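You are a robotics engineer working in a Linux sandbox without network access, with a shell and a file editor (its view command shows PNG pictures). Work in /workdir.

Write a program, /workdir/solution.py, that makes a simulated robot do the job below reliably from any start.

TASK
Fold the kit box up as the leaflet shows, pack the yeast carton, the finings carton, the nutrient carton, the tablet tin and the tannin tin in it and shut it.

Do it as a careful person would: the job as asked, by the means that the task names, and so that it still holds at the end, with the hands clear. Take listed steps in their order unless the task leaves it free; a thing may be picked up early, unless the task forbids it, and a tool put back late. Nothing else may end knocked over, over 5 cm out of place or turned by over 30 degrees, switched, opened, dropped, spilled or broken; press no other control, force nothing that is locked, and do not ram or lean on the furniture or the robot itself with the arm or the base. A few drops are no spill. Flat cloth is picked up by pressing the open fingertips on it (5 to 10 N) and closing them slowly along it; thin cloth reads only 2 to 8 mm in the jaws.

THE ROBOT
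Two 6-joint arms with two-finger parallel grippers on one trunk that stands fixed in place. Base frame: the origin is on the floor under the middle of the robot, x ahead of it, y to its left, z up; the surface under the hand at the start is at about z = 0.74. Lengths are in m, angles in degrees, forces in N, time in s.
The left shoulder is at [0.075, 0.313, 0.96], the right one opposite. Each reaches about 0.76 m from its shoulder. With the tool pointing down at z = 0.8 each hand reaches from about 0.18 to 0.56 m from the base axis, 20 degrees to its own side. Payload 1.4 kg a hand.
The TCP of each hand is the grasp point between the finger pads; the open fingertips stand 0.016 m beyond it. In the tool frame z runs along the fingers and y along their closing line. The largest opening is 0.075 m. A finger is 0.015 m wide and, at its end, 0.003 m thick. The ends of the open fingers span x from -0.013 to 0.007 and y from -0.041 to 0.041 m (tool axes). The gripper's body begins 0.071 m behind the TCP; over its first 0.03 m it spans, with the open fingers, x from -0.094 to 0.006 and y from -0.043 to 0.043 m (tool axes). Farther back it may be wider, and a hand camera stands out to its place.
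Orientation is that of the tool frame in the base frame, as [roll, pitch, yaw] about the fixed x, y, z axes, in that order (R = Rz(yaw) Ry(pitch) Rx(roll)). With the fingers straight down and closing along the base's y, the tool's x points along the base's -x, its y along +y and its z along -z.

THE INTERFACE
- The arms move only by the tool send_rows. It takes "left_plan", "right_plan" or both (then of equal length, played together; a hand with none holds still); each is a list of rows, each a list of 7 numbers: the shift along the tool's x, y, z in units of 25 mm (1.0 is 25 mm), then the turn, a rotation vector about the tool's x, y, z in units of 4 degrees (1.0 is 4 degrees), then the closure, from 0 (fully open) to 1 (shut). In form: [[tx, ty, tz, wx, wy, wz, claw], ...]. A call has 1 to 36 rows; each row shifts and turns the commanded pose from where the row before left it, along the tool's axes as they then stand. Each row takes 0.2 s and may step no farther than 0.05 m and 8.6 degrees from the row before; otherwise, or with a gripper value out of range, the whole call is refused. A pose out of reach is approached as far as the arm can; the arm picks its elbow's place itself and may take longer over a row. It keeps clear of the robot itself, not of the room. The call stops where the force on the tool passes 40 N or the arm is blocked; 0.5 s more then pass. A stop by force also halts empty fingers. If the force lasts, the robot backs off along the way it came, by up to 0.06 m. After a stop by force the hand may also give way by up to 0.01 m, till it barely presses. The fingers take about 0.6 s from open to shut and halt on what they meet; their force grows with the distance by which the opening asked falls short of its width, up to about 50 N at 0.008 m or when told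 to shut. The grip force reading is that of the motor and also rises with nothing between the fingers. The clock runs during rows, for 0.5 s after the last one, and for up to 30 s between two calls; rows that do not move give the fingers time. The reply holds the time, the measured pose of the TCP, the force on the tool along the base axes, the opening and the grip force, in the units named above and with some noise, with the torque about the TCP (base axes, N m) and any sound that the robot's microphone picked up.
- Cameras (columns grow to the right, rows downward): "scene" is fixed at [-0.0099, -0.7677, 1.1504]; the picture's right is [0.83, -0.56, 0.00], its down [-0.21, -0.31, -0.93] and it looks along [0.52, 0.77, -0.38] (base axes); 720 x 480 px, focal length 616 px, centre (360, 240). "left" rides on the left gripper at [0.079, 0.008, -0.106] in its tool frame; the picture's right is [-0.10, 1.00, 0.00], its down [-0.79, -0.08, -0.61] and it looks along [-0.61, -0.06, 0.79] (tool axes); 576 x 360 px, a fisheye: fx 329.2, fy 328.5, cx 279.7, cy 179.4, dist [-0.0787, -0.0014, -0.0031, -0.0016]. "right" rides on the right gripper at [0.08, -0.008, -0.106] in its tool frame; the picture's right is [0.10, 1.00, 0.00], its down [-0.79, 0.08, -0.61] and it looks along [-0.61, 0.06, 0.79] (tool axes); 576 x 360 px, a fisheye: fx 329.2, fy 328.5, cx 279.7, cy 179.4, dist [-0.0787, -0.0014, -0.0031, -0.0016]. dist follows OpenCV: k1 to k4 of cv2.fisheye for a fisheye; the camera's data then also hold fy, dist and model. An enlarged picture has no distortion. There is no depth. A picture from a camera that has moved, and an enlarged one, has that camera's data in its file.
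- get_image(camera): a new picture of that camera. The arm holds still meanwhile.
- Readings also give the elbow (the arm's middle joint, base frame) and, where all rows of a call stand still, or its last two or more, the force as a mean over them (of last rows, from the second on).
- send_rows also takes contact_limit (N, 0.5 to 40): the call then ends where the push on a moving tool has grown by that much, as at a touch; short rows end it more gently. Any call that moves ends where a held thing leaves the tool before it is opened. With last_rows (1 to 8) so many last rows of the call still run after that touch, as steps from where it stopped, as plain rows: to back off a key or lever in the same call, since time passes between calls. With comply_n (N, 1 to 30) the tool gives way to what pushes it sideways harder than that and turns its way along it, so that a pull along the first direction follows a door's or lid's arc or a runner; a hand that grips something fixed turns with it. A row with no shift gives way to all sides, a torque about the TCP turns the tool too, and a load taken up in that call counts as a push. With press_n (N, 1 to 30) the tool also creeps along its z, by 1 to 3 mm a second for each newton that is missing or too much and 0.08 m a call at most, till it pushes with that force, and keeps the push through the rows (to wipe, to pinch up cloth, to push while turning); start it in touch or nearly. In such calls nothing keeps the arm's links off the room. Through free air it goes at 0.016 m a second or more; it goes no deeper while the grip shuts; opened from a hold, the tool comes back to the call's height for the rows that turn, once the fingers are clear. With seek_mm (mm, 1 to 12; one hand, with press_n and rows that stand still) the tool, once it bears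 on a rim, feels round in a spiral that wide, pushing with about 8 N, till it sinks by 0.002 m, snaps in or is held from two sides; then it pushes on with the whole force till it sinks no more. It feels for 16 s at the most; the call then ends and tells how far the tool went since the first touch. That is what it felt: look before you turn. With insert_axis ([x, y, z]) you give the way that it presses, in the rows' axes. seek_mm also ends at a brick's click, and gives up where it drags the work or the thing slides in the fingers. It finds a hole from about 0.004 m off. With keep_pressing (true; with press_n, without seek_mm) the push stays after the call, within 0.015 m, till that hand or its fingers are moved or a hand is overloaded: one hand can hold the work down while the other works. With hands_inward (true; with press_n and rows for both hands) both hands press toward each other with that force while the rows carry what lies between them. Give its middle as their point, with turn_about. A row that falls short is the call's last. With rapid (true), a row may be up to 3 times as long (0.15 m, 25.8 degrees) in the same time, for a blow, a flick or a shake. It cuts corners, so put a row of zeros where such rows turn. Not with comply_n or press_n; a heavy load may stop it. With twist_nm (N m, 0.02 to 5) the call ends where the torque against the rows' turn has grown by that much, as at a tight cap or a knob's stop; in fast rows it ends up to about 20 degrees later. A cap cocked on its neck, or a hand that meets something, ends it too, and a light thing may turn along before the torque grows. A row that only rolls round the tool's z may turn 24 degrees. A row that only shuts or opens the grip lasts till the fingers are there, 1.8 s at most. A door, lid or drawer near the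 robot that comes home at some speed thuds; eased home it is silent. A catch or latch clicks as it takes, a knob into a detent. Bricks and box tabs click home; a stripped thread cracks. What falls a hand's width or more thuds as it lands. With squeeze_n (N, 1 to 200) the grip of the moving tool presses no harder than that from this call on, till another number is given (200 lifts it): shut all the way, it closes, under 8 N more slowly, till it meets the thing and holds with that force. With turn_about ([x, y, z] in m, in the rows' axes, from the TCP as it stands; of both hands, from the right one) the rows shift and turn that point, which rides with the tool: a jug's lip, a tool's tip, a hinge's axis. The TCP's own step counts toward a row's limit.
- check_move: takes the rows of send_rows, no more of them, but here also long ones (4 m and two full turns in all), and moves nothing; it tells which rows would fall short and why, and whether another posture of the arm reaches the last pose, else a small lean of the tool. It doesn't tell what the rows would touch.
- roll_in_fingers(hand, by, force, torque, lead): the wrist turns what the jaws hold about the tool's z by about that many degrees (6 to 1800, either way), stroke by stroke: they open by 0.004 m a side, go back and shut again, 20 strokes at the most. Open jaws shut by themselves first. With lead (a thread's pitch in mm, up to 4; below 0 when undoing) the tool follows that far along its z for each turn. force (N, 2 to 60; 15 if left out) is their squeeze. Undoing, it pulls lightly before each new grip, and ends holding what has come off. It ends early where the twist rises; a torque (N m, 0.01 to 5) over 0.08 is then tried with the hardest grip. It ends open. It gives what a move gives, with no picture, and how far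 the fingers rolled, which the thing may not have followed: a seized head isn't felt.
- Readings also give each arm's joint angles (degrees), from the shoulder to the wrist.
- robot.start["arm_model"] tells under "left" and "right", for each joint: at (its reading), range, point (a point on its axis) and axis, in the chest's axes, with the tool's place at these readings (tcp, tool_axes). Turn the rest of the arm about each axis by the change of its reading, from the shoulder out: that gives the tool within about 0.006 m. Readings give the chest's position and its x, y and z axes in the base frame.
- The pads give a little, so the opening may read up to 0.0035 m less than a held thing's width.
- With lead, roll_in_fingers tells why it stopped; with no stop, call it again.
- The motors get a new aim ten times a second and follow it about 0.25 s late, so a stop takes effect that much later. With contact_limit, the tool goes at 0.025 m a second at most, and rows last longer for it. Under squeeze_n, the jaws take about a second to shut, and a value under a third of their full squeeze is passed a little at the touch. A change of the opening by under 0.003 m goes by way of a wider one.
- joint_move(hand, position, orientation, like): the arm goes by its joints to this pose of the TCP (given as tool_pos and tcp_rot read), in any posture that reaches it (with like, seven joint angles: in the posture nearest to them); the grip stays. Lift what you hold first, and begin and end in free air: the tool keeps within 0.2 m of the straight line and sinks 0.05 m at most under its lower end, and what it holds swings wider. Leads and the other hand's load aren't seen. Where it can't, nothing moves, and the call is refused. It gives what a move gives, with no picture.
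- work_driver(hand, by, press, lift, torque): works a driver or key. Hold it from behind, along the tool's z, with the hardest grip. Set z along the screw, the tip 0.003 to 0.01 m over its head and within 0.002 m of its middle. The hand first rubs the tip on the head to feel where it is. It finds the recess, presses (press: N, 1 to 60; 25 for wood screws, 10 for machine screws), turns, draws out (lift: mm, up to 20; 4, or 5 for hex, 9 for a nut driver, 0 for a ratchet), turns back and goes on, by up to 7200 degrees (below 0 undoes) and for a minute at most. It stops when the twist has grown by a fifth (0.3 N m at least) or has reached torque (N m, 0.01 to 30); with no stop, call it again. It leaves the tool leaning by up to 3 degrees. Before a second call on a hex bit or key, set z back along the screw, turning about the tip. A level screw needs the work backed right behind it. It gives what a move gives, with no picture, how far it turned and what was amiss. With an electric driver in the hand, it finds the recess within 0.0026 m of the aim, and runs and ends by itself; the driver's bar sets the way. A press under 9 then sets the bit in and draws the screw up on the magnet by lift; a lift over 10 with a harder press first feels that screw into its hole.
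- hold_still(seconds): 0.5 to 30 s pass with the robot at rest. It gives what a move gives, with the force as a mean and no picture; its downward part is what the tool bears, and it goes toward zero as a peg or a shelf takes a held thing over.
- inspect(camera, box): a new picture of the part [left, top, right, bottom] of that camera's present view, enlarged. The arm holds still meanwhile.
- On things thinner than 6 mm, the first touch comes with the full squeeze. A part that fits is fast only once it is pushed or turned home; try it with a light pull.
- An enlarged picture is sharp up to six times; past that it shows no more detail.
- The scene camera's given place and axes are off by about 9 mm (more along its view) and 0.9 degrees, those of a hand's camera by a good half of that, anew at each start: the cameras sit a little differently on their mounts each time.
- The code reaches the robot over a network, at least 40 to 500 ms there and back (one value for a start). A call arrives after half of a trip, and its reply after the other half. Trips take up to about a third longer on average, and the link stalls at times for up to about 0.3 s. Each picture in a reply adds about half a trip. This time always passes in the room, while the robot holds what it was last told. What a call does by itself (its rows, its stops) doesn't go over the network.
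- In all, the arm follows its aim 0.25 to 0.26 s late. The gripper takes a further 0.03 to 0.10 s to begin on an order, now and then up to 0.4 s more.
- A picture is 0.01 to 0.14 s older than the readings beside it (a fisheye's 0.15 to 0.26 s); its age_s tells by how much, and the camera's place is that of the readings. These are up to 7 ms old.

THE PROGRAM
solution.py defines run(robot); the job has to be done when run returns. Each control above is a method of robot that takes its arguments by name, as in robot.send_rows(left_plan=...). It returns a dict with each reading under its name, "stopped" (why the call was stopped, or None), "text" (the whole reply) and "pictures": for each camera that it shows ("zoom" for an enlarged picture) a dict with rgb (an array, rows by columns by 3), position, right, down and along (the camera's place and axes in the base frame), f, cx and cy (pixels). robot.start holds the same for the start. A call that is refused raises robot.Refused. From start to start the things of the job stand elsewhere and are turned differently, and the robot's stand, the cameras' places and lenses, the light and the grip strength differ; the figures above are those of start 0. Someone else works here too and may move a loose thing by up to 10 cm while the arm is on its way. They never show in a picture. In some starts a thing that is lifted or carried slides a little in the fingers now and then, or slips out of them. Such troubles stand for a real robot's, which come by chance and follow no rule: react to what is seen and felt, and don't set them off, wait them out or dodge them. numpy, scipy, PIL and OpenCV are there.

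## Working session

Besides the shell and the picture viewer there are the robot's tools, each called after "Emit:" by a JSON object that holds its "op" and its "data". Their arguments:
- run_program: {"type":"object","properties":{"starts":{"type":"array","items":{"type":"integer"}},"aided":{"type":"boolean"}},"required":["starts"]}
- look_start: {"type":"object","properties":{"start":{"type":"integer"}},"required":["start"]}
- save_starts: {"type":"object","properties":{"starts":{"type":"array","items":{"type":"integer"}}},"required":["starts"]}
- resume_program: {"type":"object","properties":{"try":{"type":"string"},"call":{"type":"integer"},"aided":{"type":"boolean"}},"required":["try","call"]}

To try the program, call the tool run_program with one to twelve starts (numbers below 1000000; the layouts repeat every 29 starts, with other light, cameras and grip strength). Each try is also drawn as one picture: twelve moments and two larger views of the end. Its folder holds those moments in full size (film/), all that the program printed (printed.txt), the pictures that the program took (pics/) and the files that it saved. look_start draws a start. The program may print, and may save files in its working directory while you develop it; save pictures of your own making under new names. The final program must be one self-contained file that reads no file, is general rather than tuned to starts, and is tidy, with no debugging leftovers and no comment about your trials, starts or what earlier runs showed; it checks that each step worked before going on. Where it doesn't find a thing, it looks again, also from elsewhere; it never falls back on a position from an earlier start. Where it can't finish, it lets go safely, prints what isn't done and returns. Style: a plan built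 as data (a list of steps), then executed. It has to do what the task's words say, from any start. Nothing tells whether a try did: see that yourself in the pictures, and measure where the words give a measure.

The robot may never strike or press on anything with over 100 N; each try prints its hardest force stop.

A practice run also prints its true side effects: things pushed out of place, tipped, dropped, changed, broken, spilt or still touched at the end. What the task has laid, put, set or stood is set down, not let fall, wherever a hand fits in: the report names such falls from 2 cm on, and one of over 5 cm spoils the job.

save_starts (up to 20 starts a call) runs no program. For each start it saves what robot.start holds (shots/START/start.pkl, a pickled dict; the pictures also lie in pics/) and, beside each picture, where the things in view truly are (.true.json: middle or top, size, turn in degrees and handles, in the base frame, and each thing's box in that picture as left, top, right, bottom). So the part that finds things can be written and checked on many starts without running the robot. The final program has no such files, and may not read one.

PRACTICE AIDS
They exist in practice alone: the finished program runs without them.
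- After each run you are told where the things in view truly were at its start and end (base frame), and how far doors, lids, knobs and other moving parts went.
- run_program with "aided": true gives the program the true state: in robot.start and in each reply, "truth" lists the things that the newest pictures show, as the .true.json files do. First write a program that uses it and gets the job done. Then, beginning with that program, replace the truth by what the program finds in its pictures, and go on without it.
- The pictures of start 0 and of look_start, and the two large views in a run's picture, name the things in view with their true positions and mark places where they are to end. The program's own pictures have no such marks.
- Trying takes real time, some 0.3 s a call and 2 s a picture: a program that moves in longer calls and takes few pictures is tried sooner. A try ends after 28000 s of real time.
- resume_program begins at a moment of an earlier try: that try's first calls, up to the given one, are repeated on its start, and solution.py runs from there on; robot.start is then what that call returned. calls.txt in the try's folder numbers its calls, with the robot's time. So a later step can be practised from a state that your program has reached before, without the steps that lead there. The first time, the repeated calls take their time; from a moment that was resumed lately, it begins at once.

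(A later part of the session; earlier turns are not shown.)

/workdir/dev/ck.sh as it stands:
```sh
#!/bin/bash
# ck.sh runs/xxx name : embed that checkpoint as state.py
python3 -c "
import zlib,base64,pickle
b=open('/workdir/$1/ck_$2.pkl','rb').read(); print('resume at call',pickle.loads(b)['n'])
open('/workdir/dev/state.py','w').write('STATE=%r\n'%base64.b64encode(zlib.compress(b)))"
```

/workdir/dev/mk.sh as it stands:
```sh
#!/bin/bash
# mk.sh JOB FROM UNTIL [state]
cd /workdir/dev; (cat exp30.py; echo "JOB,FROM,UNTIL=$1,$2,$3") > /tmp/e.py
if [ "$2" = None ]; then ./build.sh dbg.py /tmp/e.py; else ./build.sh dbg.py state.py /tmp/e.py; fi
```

```bash
cd /workdir/dev; cat pack.py; cat dbg.py
```

```text
# ---------------------------------------------------------------- packing
def grip_way(frame, opening, lean, cant, camera_side):
    """Open fingers round a thing that stands on this frame, closing along the frame's y."""
    slant = turn([0, 1, 0], lean) @ turn([1, 0, 0], cant)
    tool = hand(slant @ [0.003 * camera_side, 0, -0.008], slant @ -UP, slant @ [camera_side, 0, 0])
    return Way(frame @ pose(position=(0.004 - hand_points(tool, opening)[:, 2].min()) * UP) @ tool, opening)


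class Transfer:
    """A way to take a thing, which stays where it is when the box is moved, and the ways to set it down in the box."""

    def __init__(self, taking, ease, settings, box):
        self.taking, self.ease, self.settings, self.slabs = taking, ease, settings, panel_slabs(box)

    def rate(self, room, motions=np.eye(4)[None]):
        points, back = room.postures(self.taking.arm, self.taking.ways)[1], np.linalg.inv(motions)
        points = np.einsum('mij,wpj->mwpi', back[:, :3, :3], points) + back[:, None, None, :3, 3]
        clear = np.min([(slab.distance(points) - GIRTH).min((1, 2)) for slab in self.slabs], 0)
        setting = np.max([setting.rate(room, motions) for setting in self.settings], 0)
        return np.minimum(self.ease, np.minimum(10 * (clear - 0.012), setting) - self.taking.cost)


class Later:
    """Stands for work that may wait for another move of the box."""

    @staticmethod
    def rate(_, motions):
        return np.full(len(motions), 0.04)


class Packer:
    """Moves the goods from wherever they lie to their places in the box."""
    OVER = 0.085      # how high a thing is carried

    def __init__(self, job):
        self.job, self.box, self.room, self.mover = job, job.box, job.room, job.mover
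        self.tray = job.room.things['tray']
        self.goods, self.packed = {}, set()

    def look(self, arm, target, distance):
        """Look down on a spot and note the goods that lie there."""
        picture, camera = self.job.view(arm, target, (distance, distance + 0.04),
                                        lambda cameras: -12 * np.linalg.norm((cameras[:, :3, 3] - target)[:, :2], axis=1))
        found = {name: find_good(name, picture, camera, arm.card, self.box.table + CARD) for name in GOODS}
        found = {name: good for name, good in found.items() if good and good.misfit < 0.004}
        self.goods.update(found)
        return found

    def nearer_arm(self, point):
        return self.job.left if point[1] > -0.05 else self.job.right

    def find(self, name):
        """Look where the thing was last seen, then on the tray, in the box and all over the table."""
        spots = [self.goods[name].frame[:3, 3]] if name in self.goods else []
        spots += [self.tray.frame[:3, 3], self.box.frame()[:3, 3]]
        spots += sorted((np.array([x, y, self.box.table]) for x in (0.3, 0.5) for y in (-0.35, -0.1, 0.15, 0.38)),
                        key=lambda spot: np.linalg.norm(spot - spots[0]))
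        self.goods.pop(name, None)
        for spot in spots:
            arm = self.nearer_arm(spot)
            self.job.park(self.job.other(arm))
            if name in self.look(arm, spot, 0.27):
                return self.goods[name]
        return None

    def is_packed(self, good):
        return (np.abs(apply(inv(self.box.frame()) @ good.frame, good.corners())[:, :2]) < (0.09, 0.066)).all()

    def setting_options(self, name, arm, width, lean, camera_side):
        ways = [grip_way(self.box.frame() @ pose(turn(UP, yaw), [*GOODS[name][2], CARD]), width + 0.012, lean, 0, camera_side) for yaw in (0, 180)]
        return [Option(arm, [lifted(way, self.OVER), way], self.box) for way in ways]

    def taking_options(self, good):
        others = [other.slab() for name, other in self.goods.items() if name != good.name and name not in self.packed]
        options = []
        for yaw in range(0, 180, 30 if good.round else 90):
            width = good.size[0 if yaw == 90 else 1]
            for arm, lean, cant, side in itertools.product(self.job.arms, (0, 15, -15, 30, -30), (0, 12, -12), (1, -1)) if width < 0.058 else ():
                way = grip_way(good.frame @ pose(turn(UP, yaw)), min(width + 0.022, FULL_OPENING), lean, cant, side)
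                cost = abs(lean) / 1000 + abs(cant) / 250 + 4 * (width - good.size[:2].min()) + 0.015 * self.job.tried[good.name, arm.side, lean, side]
                option = Option(arm, [lifted(way, 0.06), way], self.box, PANELS, cost, width=width, lean=lean, side=side)
                option.keep_off(others)
                options.append(option)
        return options

    def transfers(self, good, most=14):
        """The best ways to take a thing, at most two for each way that the hand then holds it."""
        self.room.things.pop('tray')
        rated = sorted(((option.rate(self.room)[0], option) for option in self.taking_options(good)), key=lambda pair: -pair[0])
        self.room.things['tray'] = self.tray
        transfers, counts = [], Counter()
        for ease, taking in rated:
            hold = taking.arm, taking.how['width'], taking.how['lean'], taking.how['side']
            counts[hold] += 1
            if counts[hold] <= 2 and len(transfers) < most:
                transfers.append(Transfer(taking, ease, self.setting_options(good.name, *hold), self.box))
        return transfers

    def carry(self, good):
        """Take a thing, if it still lies where it was seen, and set it down in the box."""
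        job, mover = self.job, self.mover
        transfer = job.best(self.transfers(good, 40))
        taking, setting = transfer.taking, job.best(transfer.settings)
        arm, width, way = taking.arm, taking.how['width'], taking.ways[1]
        job.robot.say(good.name, arm.side, transfer.rate(self.room), taking.how, good.misfit * 1000)
        job.tried[good.name, arm.side, taking.how['lean'], taking.how['side']] += 1
        job.park(job.other(arm))
        job.travel(arm, Way(lifted(way, 0.06).tool, FULL_OPENING))
        again = find_good(good.name, job.robot.get_image(camera=arm.side)['pictures'][arm.side], arm.camera(), arm.card, self.box.table + CARD)
        if again is None or again.misfit > 0.004:
            return
        self.goods[good.name], shift = again, (again.frame - good.frame)[:3, 3]
        job.robot.say('  shift', shift * 1000, again.misfit * 1000)
        if np.linalg.norm(shift) > 0.025 or not good.round and abs(again.frame[:3, 0] @ good.frame[:3, 1]) > 0.3:
            return
        way = Way(pose(position=shift) @ way.tool, way.opening)
        mover.line(arm, lifted(way, 0.028), 0.012, free=True)
        mover.trim(arm, 0.002)
        mover.line(arm, way, 0.008)
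        job.squeeze(arm, Way(way.tool, 0.0), 25)
        if abs(arm.opening - width) > 0.007:
            mover.follow(arm, [way], rest=4)
            mover.line(arm, lifted(way, 0.06), free=True)
            return
        mover.line(arm, Way(lifted(way, self.OVER).tool, 0.0), 0.012)
        above, way = (Way(way.tool, 0.0) for way in setting.ways)
        job.travel(arm, above, 0.035)
        if arm.opening < width - 0.007:
            return
        mover.line(arm, lifted(way, 0.03), 0.012)
        mover.trim(arm, 0.002)
        mover.follow(arm, between(mover.here(arm), way, 0.006) + [Way(way.tool, 0.0, -2.5 * UP)], rest=2)
        rests = Way(arm.tool(), 0.0)
        mover.follow(arm, [rests] + [Way(rests.tool, setting.ways[1].opening)], rest=5)
        mover.line(arm, setting.ways[0], 0.012, free=True)
        self.goods[good.name] = Good(good.name, self.box.frame() @ pose(position=[*GOODS[good.name][2], CARD]), good.size, 0.0)

    def pack(self, name):
        for attempt in range(8):
            good = self.find(name)
            if good is None or self.is_packed(good):
                self.packed.add(name)
                return good is not None
            self.packed.discard(name)
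            if attempt:
                self.job.locate(self.nearer_arm(self.box.frame()[:3, 3]))
            if self.job.best(self.transfers(good, 40)).rate(self.room)[0] < 0.03:
                self.job.arrange(self.transfers(good, 24), *[self.transfers(other, 8) + [Later] for other in self.goods.values()
                                                             if other is not good and other.name not in self.packed])
            self.carry(good)
        return False

    def check(self):
        """Look into the box once more, and fetch what is not there."""
        spot = self.box.frame()[:3, 3]
        self.job.park(self.job.other(self.nearer_arm(spot)))
        seen = self.look(self.nearer_arm(spot), spot, 0.27)
        return all(name in seen and self.is_packed(seen[name]) or self.pack(name) for name in GOODS)


import numpy as np, pickle, time, base64, zlib, sys
np.set_printoptions(precision=1,suppress=True,linewidth=200)
SHORT={'left side':'side-','right side':'side+','left front ear':'front ear-','right front ear':'front ear+','left back ear':'back ear-','right back ear':'back ear+','front wall':'front','wall top':'top','inner wall':'inner','back wall':'back','lid':'lid','lid flap':'flap','left lid wing':'wing-','right lid wing':'wing+'}
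class Log:
    def __init__(self, robot):
        self.r=robot; self.start=robot.start; self.Refused=robot.Refused; self.items=[]; self.note={}; self.extra={}; self.mover=None; self.box=None; self.shown={}; self.job=None; self.locates=[]; self.npics=0; self.t0=time.time()
        self.items.append(('start',{},self.strip(robot.start),{})); self.truth=robot.start.get('truth',[]); self.n=0; self.last=robot.start
    def strip(self,r):
        o={k:v for k,v in r.items() if k!='pictures'}
        o['pictures']={c:{k:v for k,v in p.items() if k!='rgb'} for c,p in r.get('pictures',{}).items()}
        return o
    def __getattr__(self,n):
        f=getattr(self.r,n)
        def g(**kw):
            r=f(**kw); self.n+=1; self.npics+=len(r.get('pictures',{}))
            note=dict(self.note)
            if self.mover: note['arms']={s:dict(aim=a.aim.copy(),goal=a.goal.copy(),lean=a.lean.copy(),errors=a.errors.copy(),state=a.state(),camera=a.camera(),tool=a.tool(),opening=a.opening) for s,a in self.mover.arms.items()}
            if self.box: note['box']=(self.box.place.copy(),self.box.table,dict(self.box.angles))
            self.items.append((n,kw,self.strip(r),note))
            if 'truth' in r: self.truth=list({t['name']:t for t in self.truth+r['truth']}.values())
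            if n=='send_rows': self.last=r
            self.trace(n,kw,r)
            if r.get('stopped') and 'left the tool' not in r['stopped']: print('  STOP',self.n,r['stopped'].split(';')[0].replace('(the readings are from after the stop)','').replace('stopped in ',''))
            return r
        return g
    def trace(self,n,kw,r):
        f=sys._getframe(2); names=[]
        while f and len(names)<2:
            if f.f_code.co_name not in ('send','follow','line','g','<lambda>','<listcomp>','swing'): names.append(f.f_code.co_name)
            f=f.f_back
        t=f"{self.n} {names[0][:9]}"
        if n not in ('send_rows',): t+=' '+n
        if self.mover and self.box and self.truth and 'gauge' in self.extra:
            b=self.truebox(); T=self.extra['gauge']@pose(rot([0,0,b[2]]),[b[0],b[1],self.box.table])
            for s,a in self.mover.arms.items():
                if s+'_plan' in kw:
                    a.take(r); tl=inv(T)@a.tool(); p=apply(tl,[0,0,TIP])*1000; g=apply(inv(T)@self.mover.here(a).tool,[0,0,TIP])*1000; F=a.force@T[:3,:3]
                    t+=f" {s[0].upper()}({p[0]:.0f},{p[1]:.0f},{p[2]:.0f}) m({p[0]-g[0]:.0f},{p[1]-g[1]:.0f},{p[2]-g[2]:.0f}) z({np.degrees(np.arcsin(tl[0,2])):.0f},{np.degrees(np.arcsin(tl[1,2])):.0f}) F({F[0]:.0f},{F[1]:.0f},{F[2]:.0f}) o{a.opening*1000:.1f} g{r[s+'_finger_force']:.0f}"
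        if self.truth:
            now=self.true(); old=self.shown
            for k in list(now)+[k for k in old if k not in now]:
                v=now.get(k,0); o=old.get(k,0)
                if (k=='box' and (o==0 or np.abs(np.array(v)-o).max()>1.1)) or (k!='box' and abs(v-o)>1.4):
                    t+=' '+k.replace('front ear','fe').replace('back ear','be')+'='+(f'{v:.0f}' if k!='box' else ','.join(f'{c:.0f}' for c in v)); old[k]=v
            self.shown=old
        for l in r.get('text','').split('\n'):
            if any(w in l for w in ('sound','hear','click','thud')): t+=' ['+l[:60]+']'
        if r.get('stopped'): t+=' STOP '+r['stopped'][11:50]
        open('trace.txt','a').write(t+'\n')
    def say(self,*a):
        t=' '.join(f'{x:.2f}' if isinstance(x,float) else np.array2string(x,precision=2) if isinstance(x,np.ndarray) else str(x) for x in a).replace("'",''); open('trace.txt','a').write('# '+t+'\n')
    def true(self):
        o={}
        for t in self.truth:
            if t['name']=='kit box': o['box']=(*[round(c*1000) for c in t['centre']],t['yaw'],t['tilt'])
            elif t['name'][8:] in SHORT and abs(t['now'])>0.25: o[SHORT[t['name'][8:]]]=round(t['now'],1)
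        return o
    def save(self):
        pickle.dump(self.items,open('log.pkl','wb')); pickle.dump(self.locates,open('locates.pkl','wb'))
    def checkpoint(self,name,quiet=False,**extra):
        self.extra.update(extra)
        d=dict(arms={s:{k:v for k,v in a.__dict__.items() if k!='chain'} for s,a in self.mover.arms.items()},box=dict(self.box.__dict__),n=self.n,truth=self.truth,extra={**getattr(self,'extra',{}),**extra},start={k:v for k,v in self.items[0][2].items()})
        if self.job and self.job.room.table: r=self.job.room; d['room']=dict(table=r.table,edge=r.edge,things={k:(v.frame,v.low,v.high) for k,v in r.things.items()})
        pickle.dump(d,open(f'ck_{name}.pkl','wb'))
        if not quiet: print('CHECKPOINT',name,'call',self.n)
    def restore(self):
        d=pickle.loads(zlib.decompress(base64.b64decode(STATE))); self.items[0]=('start',{},d['start'],{})
        self.start=d['start']; mv=Mover(self); self.mover=mv; self.n=d['n']
        for s,a in mv.arms.items(): a.__dict__.update(d['arms'][s])
        self.box=Box(0,0,0,0); self.box.__dict__.update(d['box']); self.extra=d['extra']; box=self.box
        self.truth=list({t['name']:t for t in d['start'].get('truth',[])+d.get('truth',[])+self.truth}.values())
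        self.roomstate=d.get('room')
        return mv,self.box
    def zoom(self,centre,half=0.09):
        p=self.items[0][2]['pictures']['scene']; c=apply(inv(read_camera(p)),centre); u,v=project(p,c); h=p['f']*half/c[2]
        return self.inspect(camera='scene',box=[int(max(0,u-1.5*h)),int(max(0,v-h)),int(min(720,u+1.5*h)),int(min(480,v+h))])
    def usetruth(self):
        for t in self.truth:
            if t['name'][8:] in SHORT: self.box.angles[SHORT[t['name'][8:]]]=t['now']
    def rep(self,tag,side='right'):
        a=self.mover.arms[side]; t=apply(inv(self.box.frame())@a.tool(),[0,0,TIP]); g=apply(inv(self.box.frame())@self.mover.here(a).tool,[0,0,TIP])
        print(self.n,tag,'tip',t*1000,'miss',(t-g)*1000,'F',a.force@self.box.frame()[:3,:3],'o',round(a.opening*1000,1),self.last.get(side+'_finger_force'),str(self.true()).replace("'",''),[l for l in self.last.get('text','').split('\n') if 'sound' in l or 'hear' in l or 'click' in l] or '')
    def ang(self,name):
        return [t['now'] for t in self.truth if SHORT.get(t['name'][8:])==name][0] if any(SHORT.get(t['name'][8:])==name for t in self.truth) else 0.0
    def truebox(self):
        t=[t for t in self.truth if t['name']=='kit box'][0]; return np.array([*t['centre'][:2],np.radians(t['yaw'])])
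    def sync(self):
        """box pose and angles from the truth, in the calibrated frame"""
        t=self.truebox(); T=pose(rot([0,0,t[2]]),[t[0],t[1],self.box.table])
        if 'gauge' not in self.extra: self.extra['gauge']=self.box.frame()@inv(T)
        T=self.extra['gauge']@T; self.box.place=np.array([T[0,3],T[1,3],np.arctan2(T[1,0],T[0,0])]); self.usetruth()
        return self.box.frame()

class Aided(Job):
    """the tracker, watched by the truth (if there is any)"""
    def sight(self, arm, hinges, earlier):
        s=Job.sight(self,arm,hinges,earlier); r=self.robot
        self.rec['views'].append(dict(n=r.n,pic=r.npics,side=arm.side,camera=s.camera,lens=arm.lens,card=arm.card,blockers=self.cloud(self.other(arm))[0],opening=arm.opening)); return s
    def locate(self, arm, expected={}):
        r=self.robot; box=self.box; rec=self.rec=dict(before=(box.place.copy(),dict(box.angles)),expected=dict(expected),fixed=set(box.fixed),table=box.table,views=[],caller=sys._getframe(1).f_code.co_name)
        if r.r.__class__.__name__=='Mock': box.angles.update(expected); box.angles.update({k:np.float64(v) for k,v in box.angles.items()}); self.sight(arm,list(expected),[]); return
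        Job.locate(self,arm,expected); mine=rec['fit']=(box.place.copy(),dict(box.angles))
        if r.truth:
            r.sync(); rec['true']=(box.place.copy(),dict(box.angles),r.true()['box'][-1]); dp=mine[0]-box.place; dp[2]=(dp[2]+np.pi)%(2*np.pi)-np.pi
            da={h:mine[1][h]-box.angles[h] for h in HINGES}; da['top']+=da.pop('inner'); da={h:round(v) for h,v in da.items() if abs(v)>4 and h not in box.fixed}
            gross=np.hypot(*dp[:2])>.012 or abs(dp[2])>.08 or any(abs(v)>20 for v in da.values())
            r.say('GROSS' if gross else 'err',np.round(dp*[1000,1000,57.3]).astype(int),da or '')
            if gross: print('GROSS',r.n,rec['caller'],np.round(dp*[1000,1000,57.3]),da)
            else: box.place=mine[0].copy(); box.angles.update(mine[1])
        else: r.say('box',np.round(box.place*[1000,1000,57.3]).astype(int),{h:round(v) for h,v in box.angles.items() if abs(v)>3})
        r.locates.append(rec); r.checkpoint(str(r.n),quiet=True)
    def hold_down(self,hold,force,above=0.012):
        if self.robot.r.__class__.__name__!='Mock': return Job.hold_down(self,hold,force,above)
        self.travel(hold.arm,hold.ways[-1]); self.mover.follow(hold.arm,[Way(hold.ways[-1].tool,0.0,[0,0,-force])]); return True
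    def true_room(self, edge=None):
        from scipy.ndimage import distance_transform_edt
        T={t['name']:t for t in self.robot.truth}; G=self.robot.extra['gauge']; P=np.dstack([GRID,np.full(GRID.shape[:2],.74)])
        free=GRID[...,0]>edge; self.room.edge=edge; self.room.table=self.box.table
        goods=[t for n,t in T.items() if 'carton' in n or ' tin' in n]; yaw=np.radians(goods[0]['yaw']); R=rot([0,0,yaw]); C=np.array([t['centre'] for t in goods])@R; c=(C.min(0)+C.max(0))/2@R.T
        self.room.things['tray']=Slab(G@pose(R,[c[0],c[1],.74]),[-.1,-.115,0],[.1,.115,.028])
        if 'kit box leaflet' in T:
            l=T['kit box leaflet']; F=G@pose(rot([0,0,np.radians(l['yaw']+90)]),[*l['centre'][:2],.74])
            self.room.things['leaflet foot']=Slab(F,[-.1,-.23,0],[.1,.23,.01]); self.room.things['leaflet']=Slab(F@pose(turn([0,1,0],35),[-.095,0,0]),[0,-.23,0],[.01,.23,.32])
        for s in self.room.things.values(): free&=s.distance(P)>0.001
        self.room.free=distance_transform_edt(free)*CELL
```

```bash
cd /workdir/dev; n=$(./ck.sh runs/074_start19 cal|awk '{print $4}'); echo $n; ./mk.sh Aided 0 10; (time STOPS=1 python3 mock.py runs/074_start19 $n) 2>&1 | tail -12; cat goods.py
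```

```text
57
  STOP 301 row 1 (left hand): the arm was blocked
  STOP 343 row 1 (left hand): the arm was blocked
  STOP 386 row 1 (left hand): the arm was blocked
  STOP 428 row 1 (left hand): the arm was blocked
  STOP 471 row 1 (right hand): the arm was blocked
0:162 1:183 2:206 3:221 4:234 5:234 6:234 7:255 8:276 9:496
real 46 cpu 47 clock 102.4
mock calls 414

real	0m46.843s
user	0m46.047s
sys	0m0.940s


# ---------------------------------------------------------------- the goods
# name: size, hue, place in the box
GOODS = {'yeast carton': ((0.055, 0.036, 0.020), 48, (0.043, -0.028)),
         'finings carton': ((0.070, 0.030, 0.022), 183, (-0.036, -0.028)),
         'nutrient carton': ((0.050, 0.040, 0.022), 302, (0.0, 0.031)),
         'tablet tin': ((0.040, 0.040, 0.022), 129, (0.056, 0.031)),
         'tannin tin': ((0.040, 0.040, 0.022), 220, (-0.056, 0.031))}
COMPASS = np.array([np.cos(np.arange(24) * np.pi / 12), np.sin(np.arange(24) * np.pi / 12)])


class Good:
    """A carton or tin as it lies: the frame under its middle, its size along that frame, and how badly it fitted."""

    def __init__(self, name, frame, size, misfit):
        self.name, self.frame, self.size, self.misfit = name, frame, np.array(size), misfit
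        self.round = 'tin' in name and size[0] == size[1]

    def corners(self):
        rim = COMPASS.T if self.round else np.array([(1, 1), (1, -1), (-1, 1), (-1, -1)])
        return np.vstack([np.c_[rim * self.size[:2] / 2, np.full(len(rim), z)] for z in (0, self.size[2])])

    def slab(self):
        return Slab(self.frame, self.size * [-0.5, -0.5, 0], self.size * [0.5, 0.5, 1])


def colour_blobs(picture, card, name):
    """Outlines (pixels) of the patches that have this thing's colour; card is the card's log colour in that camera."""
    logs = log_colours(picture) - card
    red, blue = logs[..., 0] - logs[..., 1] + 0.13, logs[..., 2] - logs[..., 1] - 0.25
    off = (np.degrees(np.arctan2(blue, red)) - GOODS[name][1] + 180) % 360 - 180
    mask = (np.abs(off) < 21) & (np.hypot(red, blue) > 0.19) & (picture['rgb'].max(2) > 20)
    if 'nutrient' in name:
        mask = (red > 0.36 + 0.2 * np.maximum(0, -blue - 0.55)) & (blue < -0.25) & (logs.mean(2) > np.percentile(logs.mean(2), 80) - 1.6)
    mask = cv2.morphologyEx(np.uint8(mask), cv2.MORPH_OPEN, np.ones((2, 2), np.uint8)) & mask
    count, labels, stats, _ = cv2.connectedComponentsWithStats(cv2.dilate(mask, np.ones((9, 9), np.uint8)))
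    blobs = [np.argwhere((labels == k) & (mask > 0))[:, ::-1] for k in 1 + np.argsort(-stats[1:, 4])[:4]]
    return [cv2.convexHull(np.int32(blob))[:, 0] + 0.5 for blob in blobs if len(blob) > 60]


def find_good(name, picture, camera, card, floor):
    """The thing as it best explains a patch of its colour, or None."""
    found, size = [], GOODS[name][0]
    for outline in colour_blobs(picture, card, name):
        lines = rays(picture, outline) @ camera[:3, :3].T
        sight = unit(lines.min(0) + lines.max(0))
        if sight[2] > -0.4:
            continue
        distance = (floor + 0.011 - camera[2, 3]) / sight[2]
        middle, facing = camera[:3, 3] + distance * sight, hand(np.zeros(3), sight, [1, 0.1, 0])[:3, :3]

        def reach(directions):
            local = directions @ facing
            return (local[:, :2] / local[:, 2:] @ COMPASS).max(0) * distance
        for posture, order in enumerate(((0, 1, 2), (0, 2, 1), (1, 2, 0))):
            good = Good(name, None, np.take(size, order), 0.0)

            def misses(x):
                good.frame = pose(rot([0, 0, x[2]]), [x[0], x[1], floor])
                return reach(apply(good.frame, good.corners()) - camera[:3, 3]) - reach(lines)
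            yaw = min(np.radians(np.arange(0, 180, 15)), key=lambda yaw: np.std(misses([*middle[:2], yaw])))
            fit = least_squares(misses, [*middle[:2], yaw], x_scale=[0.001, 0.001, 0.03], max_nfev=15)
            good.misfit = np.sqrt(np.mean(misses(fit.x) ** 2)) + 0.0008 * (posture > 0)
            found.append(good)
    return min((good for good in found if good.misfit < 0.012), key=lambda good: good.misfit, default=None)
```

```bash
cd /workdir/dev; cat arms.py
```

```text
# ---------------------------------------------------------------- arms
TIP = 0.016            # the fingertips' ends lie this far beyond the TCP
FULL_OPENING = 0.075
MOST_LEAD = 0.115      # an aim farther than this from the hand counts as a blocked arm
FLEX = np.radians([0.02, 0.055, 0.03, 0.25, 0.2, 0.0])      # what the joints give, unseen by the motors, for each N m
LINK_MASS = (0.0, 1.2, 0.9, 0.45, 0.4, 0.8)


def read_pose(reply, side):
    rotation = Rotation.from_euler('xyz', reply[side + '_tcp_rot'], degrees=True).as_matrix()
    return pose(rotation, reply[side + '_tool_pos'])


def read_camera(picture):
    axes = np.array([picture['right'], picture['down'], picture['along']], float).T
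    return pose(Rotation.from_matrix(axes).as_matrix(), picture['position'])


def hand(tip, along, camera_side):
    """Tool pose with the fingertips' middle at tip, fingers pointing along, camera toward camera_side."""
    z = unit(along)
    x = unit(np.asarray(camera_side, float) - z * np.dot(camera_side, z))
    return pose(np.array([x, np.cross(z, x), z]).T, np.asarray(tip, float) - TIP * z)


class Way:
    """One row's goal: true tool pose, opening, and the force (base axes) to bear with at a point of the tool."""

    def __init__(self, tool, opening, force=(0, 0, 0), at=(0, 0, TIP)):
        self.tool, self.opening, self.force, self.at = tool, opening, np.array(force, float), np.array(at, float)


class Arm:
    """One arm with its errors: motor readings, joint friction and the camera's seat."""

    def __init__(self, side, start):
        self.side = side
        self.chain = Chain(start['arm_model'][side], pose(np.array(start['chest axes']).T, start['chest position']))
        self.read = self.chain.zero.copy()
        self.aim = self.read.copy()
        self.lean = np.zeros(6)          # the way each joint last moved
        self.friction = np.radians([[0.4, 1.25, 0.75, 1.1, 1.0, 0.75], [0.45, 1.3, 1.4, 1.0, 0.85, 0.85]])
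        self.softness = 1 / np.array([80.0, 80.0, 80.0, 10.0, 10.0, 10.0])
        self.bearing = np.zeros(6)       # how far the aim lies beyond the goal, to bear on something
        self.errors = np.zeros(24)       # joint offsets, sag, play, camera shift, camera turn
        self.seat = inv(read_pose(start, side)) @ read_camera(start['pictures'][side])
        self.lens = {key: value for key, value in start['pictures'][side].items() if key != 'rgb'}
        self.card = None                 # the card's log colour in the hand's camera
        self.take(start)
        self.goal = self.read.copy()
        self.asked = self.opening

    def take(self, reply):
        if self.side + '_tool_pos' not in reply:
            return
        seed = np.radians(reply[self.side + '_joint angles'])[self.chain.used]
        self.read = self.chain.solve(read_pose(reply, self.side), seed, -0.1)[0]
        self.opening, self.grip = reply[self.side + '_opening'], reply[self.side + '_finger_force']
        self.force = np.array(reply.get(self.side + '_mean force', reply[self.side + '_ft_force']))

    def gravity(self, q):
        tool, points, axes = self.chain.frames(q)
        centres = [points[1], (points[1] + points[2]) / 2, (points[2] + points[3]) / 2, points[4], points[5],
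                   apply(tool, [-0.04, 0, -0.09])]
        levers = np.array(centres)[None] - points[:, None]
        moments = np.cross(levers, [0, 0, -9.81]) * (np.triu(np.ones((6, 6))) * LINK_MASS)[..., None]
        return np.einsum('jk,jk->j', axes, moments.sum(1))

    def state(self):
        return self.read.copy(), self.gravity(self.read) - (0, 6.5, 4.8, 0, 0, 0), self.lean.copy()

    @staticmethod
    def correction(state, errors):
        _, load, lean = state
        return errors[:6] + errors[6:12] * load + errors[12:18] * lean

    def mount(self, errors=None):
        errors = self.errors if errors is None else errors
        return pose(self.seat[:3, :3] @ rot(errors[21:24]), self.seat[:3, 3] + errors[18:21])

    def joints(self, state=None, errors=None):
        if state is None:
            return self.joints(self.state()) - self.flex()
        return state[0] + self.correction(state, self.errors if errors is None else errors)

    def flex(self):
        return FLEX * (self.aim - self.read - self.drag()) / self.softness

    def tool(self, state=None, errors=None):
        return self.chain.forward(self.joints(state, errors))

    def camera(self, state=None, errors=None):
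        return self.tool(state, errors) @ self.mount(errors)

    def goal_joints(self):
        return self.joints((self.goal, *self.state()[1:]))

    def solve(self, tool, seed=None, margin=0.03):
        """True joint angles for a true tool pose, and how far they miss it."""
        offset = self.errors[:6]
        chain = self.chain
        low, high = chain.low, chain.high
        chain.low, chain.high = low + offset, high + offset
        out = chain.solve(tool, self.joints() if seed is None else seed, margin)
        chain.low, chain.high = low, high
        return out

    def drag(self):
        return np.where(self.lean > 0, self.friction[0], self.friction[1]) * self.lean

    def aims(self, ways):
        """Motor aims that take the true tool along the ways, friction and contact force allowed for."""
        q, out = self.goal_joints(), []
        for way in ways:
            q, _ = self.solve(way.tool, q)
            load = self.gravity(q) - (0, 6.5, 4.8, 0, 0, 0)
            step = q - self.correction((q, load, self.lean), self.errors) - self.goal
            self.lean = np.clip(self.lean + step / np.radians(0.12), -1, 1)
            self.goal = q - self.correction((q, load, self.lean), self.errors)
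            tool, jac = self.chain.jacobian(q)
            torque = jac.T @ np.r_[way.force, np.cross(tool[:3, :3] @ way.at, way.force)]
            self.bearing = (self.softness + FLEX) * torque
            self.bearing *= min(1.0, MOST_LEAD / (np.linalg.norm(jac[:3] @ (self.bearing + self.drag())) + 1e-9))
            out.append((self.goal + self.drag() + self.bearing, way.opening))
        return out

    def rebase(self, way):
        """Take this way as the present goal; the joints rest, so their friction is as it was."""
        lean = self.lean
        self.aims([way])
        self.lean = lean

    def row(self, aim, opening):
        step = inv(self.chain.forward(self.aim)) @ self.chain.forward(aim)
        self.aim, self.asked = aim, opening
        closure = float(np.clip(1 - opening / FULL_OPENING, 0, 1))
        return [*map(float, step[:3, 3] / 0.025), *map(float, np.degrees(rotvec(step[:3, :3])) / 4), closure]

    def learn_friction(self, moved):
        """After a move in free air: how far each joint that moved stayed behind its aim."""
        for j in np.flatnonzero((np.abs(moved) > np.radians(0.3)) & (moved * self.lean > 0) & (np.abs(self.lean) > 0.99)):
            lag = np.clip((self.aim[j] - self.read[j]) * self.lean[j], 0, np.radians(2.6))
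            self.friction[int(self.lean[j] < 0), j] += 0.7 * (lag - self.friction[int(self.lean[j] < 0), j])


def between(a, b, step=0.02, angle=5.0):
    """Ways from a (left out) to b."""
    distance, turned = gap(a.tool, b.tool)
    count = max(1, int(np.ceil(max(distance / step, turned / angle, abs(a.opening - b.opening) / 0.02))))
    shift = pose(position=(0, 0, TIP))
    return [Way(blend(a.tool @ shift, b.tool @ shift, s) @ inv(shift), a.opening + (b.opening - a.opening) * s,
                a.force + (b.force - a.force) * s, a.at + (b.at - a.at) * s)
            for s in np.arange(1, count + 1) / count]


class Mover:
    """Sends rows to the robot and keeps the arms' state."""

    def __init__(self, robot):
        self.robot = robot
        self.arms = {side: Arm(side, robot.start) for side in ('left', 'right')}
        self.clicks, self.reply = 0, robot.start

    @staticmethod
    def short_steps(steps):
        """Split steps, each {arm: (motor aim, opening)}, so that no row is too long."""
        out, last, waiting = [], {arm: arm.aim for arm in steps[0]}, steps[::-1]
        while waiting:
            step = waiting.pop()
            gaps = [gap(arm.chain.forward(last[arm]), arm.chain.forward(aim)) for arm, (aim, _) in step.items()]
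            parts = int(np.ceil(np.max(np.array(gaps) / (0.044, 7.8))))
            if parts > 1:
                waiting += [{arm: (last[arm] + (aim - last[arm]) * share, opening) for arm, (aim, opening) in step.items()}
                            for share in np.arange(parts, 0, -1) / parts]
            else:
                out.append(step)
                last = {arm: aim for arm, (aim, _) in step.items()}
        return out

    def play(self, steps, **options):
        reply = self.reply = self.robot.send_rows(**{arm.side + '_plan': [arm.row(*step[arm]) for step in steps] for arm in steps[0]}, **options)
        self.clicks += sum(line.count('click') for line in reply['text'].split('\n') if line.startswith('heard'))
        for arm in self.arms.values():
            arm.take(reply)
        return reply

    def send(self, aims, **options):
        """aims: {arm: [(motor aim, opening)]}.  Returns why the robot stopped, or None.

        Card that yields to the jaws is reported as a lost hold, so the rows go on after such a stop.
        """
        count = max(len(v) for v in aims.values())
        steps = self.short_steps([{arm: v[min(k, len(v) - 1)] for arm, v in aims.items()} for k in range(count)])
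        idle = {arm: (arm.aim, arm.asked) for arm in self.arms.values() if arm not in aims}
        holding, lapses = {arm: idle.pop(arm) for arm in list(idle) if arm.bearing.any()}, 0
        while steps:
            reply = self.play(steps[:36], **options)
            trouble = reply['stopped'] or ('out of reach' if 'out of reach' in reply['text'] else None)
            if not trouble:
                steps = steps[36:]
            elif 'left the tool' in trouble and lapses < 4:
                row, lapses = int(re.search(r'row (\d+)', trouble + ' row 1').group(1)), lapses + 1
                self.resume(holding)
                steps = self.short_steps([{**idle, **step} for step in steps[row - 1:] + steps[-1:]])
            else:
                holding = {arm: aim for arm, aim in holding.items() if arm.side not in trouble}
                for arm in self.arms.values() if reply['stopped'] else aims:
                    if arm not in holding:
                        self.reseat(arm, reply)
                if reply['stopped']:
                    self.resume(holding)
                return trouble
        return None

    def resume(self, holding):
        """A stop takes both arms' aims back to where they stand; an arm that held the work down gets its own again, bit by bit."""
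        stopped = True
        for _ in range(8):
            for arm in self.arms.values() if stopped else ():
                arm.aim = arm.read.copy()
            if all(arm.aim is aim for arm, (aim, _) in holding.items()):
                break
            stopped = self.play(self.short_steps([holding])[:1] * 2)['stopped']

    def reseat(self, arm, reply):
        """After a move was cut short, make the arm's present pose its aim again."""
        side = arm.side
        if not reply['stopped']:
            try:
                arm.take(self.robot.joint_move(hand=side, position=reply[side + '_tool_pos'],
                                               orientation=reply[side + '_tcp_rot'], like=reply[side + '_joint angles']))
            except self.robot.Refused:
                pass
        arm.aim, arm.goal = arm.read.copy(), arm.read.copy()
        arm.lean, arm.bearing = np.zeros((2, 6))

    def follow(self, arm, ways, rest=1, free=False, **options):
        """Go along the ways; in free air, an arm that ends far off them is reseated and sent again."""
        before, aims = arm.read.copy(), arm.aims(ways)
        stopped = self.send({arm: aims + aims[-1:] * rest}, **options)
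        if free and not stopped:
            if (np.array(gap(arm.chain.forward(arm.read), arm.chain.forward(arm.goal))) > (0.024, 9)).any():
                self.reseat(arm, self.reply)
                return self.send({arm: arm.aims(between(self.here(arm), ways[-1]) + ways[-1:])})
            arm.learn_friction(arm.read - before)
        return stopped

    def here(self, arm):
        return Way(arm.chain.forward(arm.goal_joints()), arm.asked)

    def line(self, arm, way, step=0.02, angle=5.0, **options):
        return self.follow(arm, between(self.here(arm), way, step, angle), **options)

    def swing(self, arm, q, opening):
        """Free move by the joints to true joint angles q."""
        start = arm.goal_joints()
        distance, turned = gap(arm.chain.forward(start), arm.chain.forward(q))
        count = int(max(np.abs(q - start).max() / np.radians(6), distance / 0.03, turned / 7)) + 1
        shares = np.r_[np.arange(1, count) / count, 1 - 0.35 / count, 1.0]
        return self.follow(arm, [Way(arm.chain.forward(start + (q - start) * s), opening) for s in shares], free=True)

    def trim(self, arm, within=0.001, rounds=2):
        """Nudge the joints that rest off their goal, till the fingertips are where they were sent."""
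        for _ in range(rounds):
            miss, before = arm.goal - arm.read, arm.read.copy()
            _, jac = arm.chain.jacobian(arm.read)
            if np.linalg.norm(jac[:3] @ miss) < within and np.abs(miss).max() < np.radians(0.7):
                return
            off = np.abs(miss) * np.maximum(np.linalg.norm(jac[:3], axis=0), 0.08) > within / 2
            onward = off & (miss * arm.lean > 0) & (np.abs(arm.lean) > 0.99)
            arm.lean = np.where(off, np.sign(miss), arm.lean)
            aim = np.where(onward, arm.aim + miss, np.where(off, arm.goal + 0.9 * arm.drag(), arm.aim))
            self.send({arm: [(aim, arm.asked)] * 2})
            arm.learn_friction((arm.read - before) * off * 3)
```

```bash
cd /workdir/dev; ls ../runs/075_start23/ | head -30 | tr '\n' ' '; ls ../runs/075_start23/pics | wc -l; grep -n "get_image" ../runs/075_start23/calls.txt | awk -F: '{print $2}' | awk '$1>960 && $1<1010' | head; ls ../runs/075_start23/pics | grep png | sed -n 135,150p | tr '\n' ' '; cat off.py
```

```text
calls.txt ck_119.pkl ck_131.pkl ck_147.pkl ck_163.pkl ck_183.pkl ck_197.pkl ck_211.pkl ck_223.pkl ck_237.pkl ck_253.pkl ck_269.pkl ck_286.pkl ck_303.pkl ck_316.pkl ck_333.pkl ck_345.pkl ck_360.pkl ck_376.pkl ck_389.pkl ck_410.pkl ck_423.pkl ck_439.pkl ck_456.pkl ck_470.pkl ck_563.pkl ck_631.pkl ck_645.pkl ck_655.pkl ck_670.pkl 306
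965 2135.1 s get_image
970 2146.2 s get_image
975 2158.1 s get_image
977 2161.8 s get_image
992 2190.2 s get_image
997 2200.9 s get_image
1002 2212.7 s get_image
1004 2214.4 s get_image
1006 2217.7 s get_image
1008 2221.7 s get_image
859_right.png 872_right.png 874_right.png 888_right.png 890_right.png 902_right.png 904_right.png 927_right.png 929_right.png 939_right.png 941_right.png 958_right.png 960_right.png 975_right.png 977_right.png 979_right.png """offline job from a checkpoint: from off import *; job=load('074_start4','s1')"""
import pickle,glob,numpy as np
from lib import *
np.set_printoptions(precision=2,suppress=True,linewidth=200)
class Fake:
    def say(s,*a): print('#',*[f'{x:.2f}' if isinstance(x,float) else x for x in a])
def load(run,ck):
    d=pickle.load(open(f'/workdir/runs/{run}/ck_{ck}.pkl','rb')); r=Fake(); r.start=d['start']; mv=Mover(r)
    for s,a in mv.arms.items(): a.__dict__.update(d['arms'][s])
    box=Box(0,0,0,0); box.__dict__.update(d['box']); job=Job(r,mv,box); R=d['room']
    job.room.table,job.room.edge=R['table'],R['edge']; job.room.things={k:Slab(*v) for k,v in R['things'].items()}; job.room.map(); job.d=d
    return job
```

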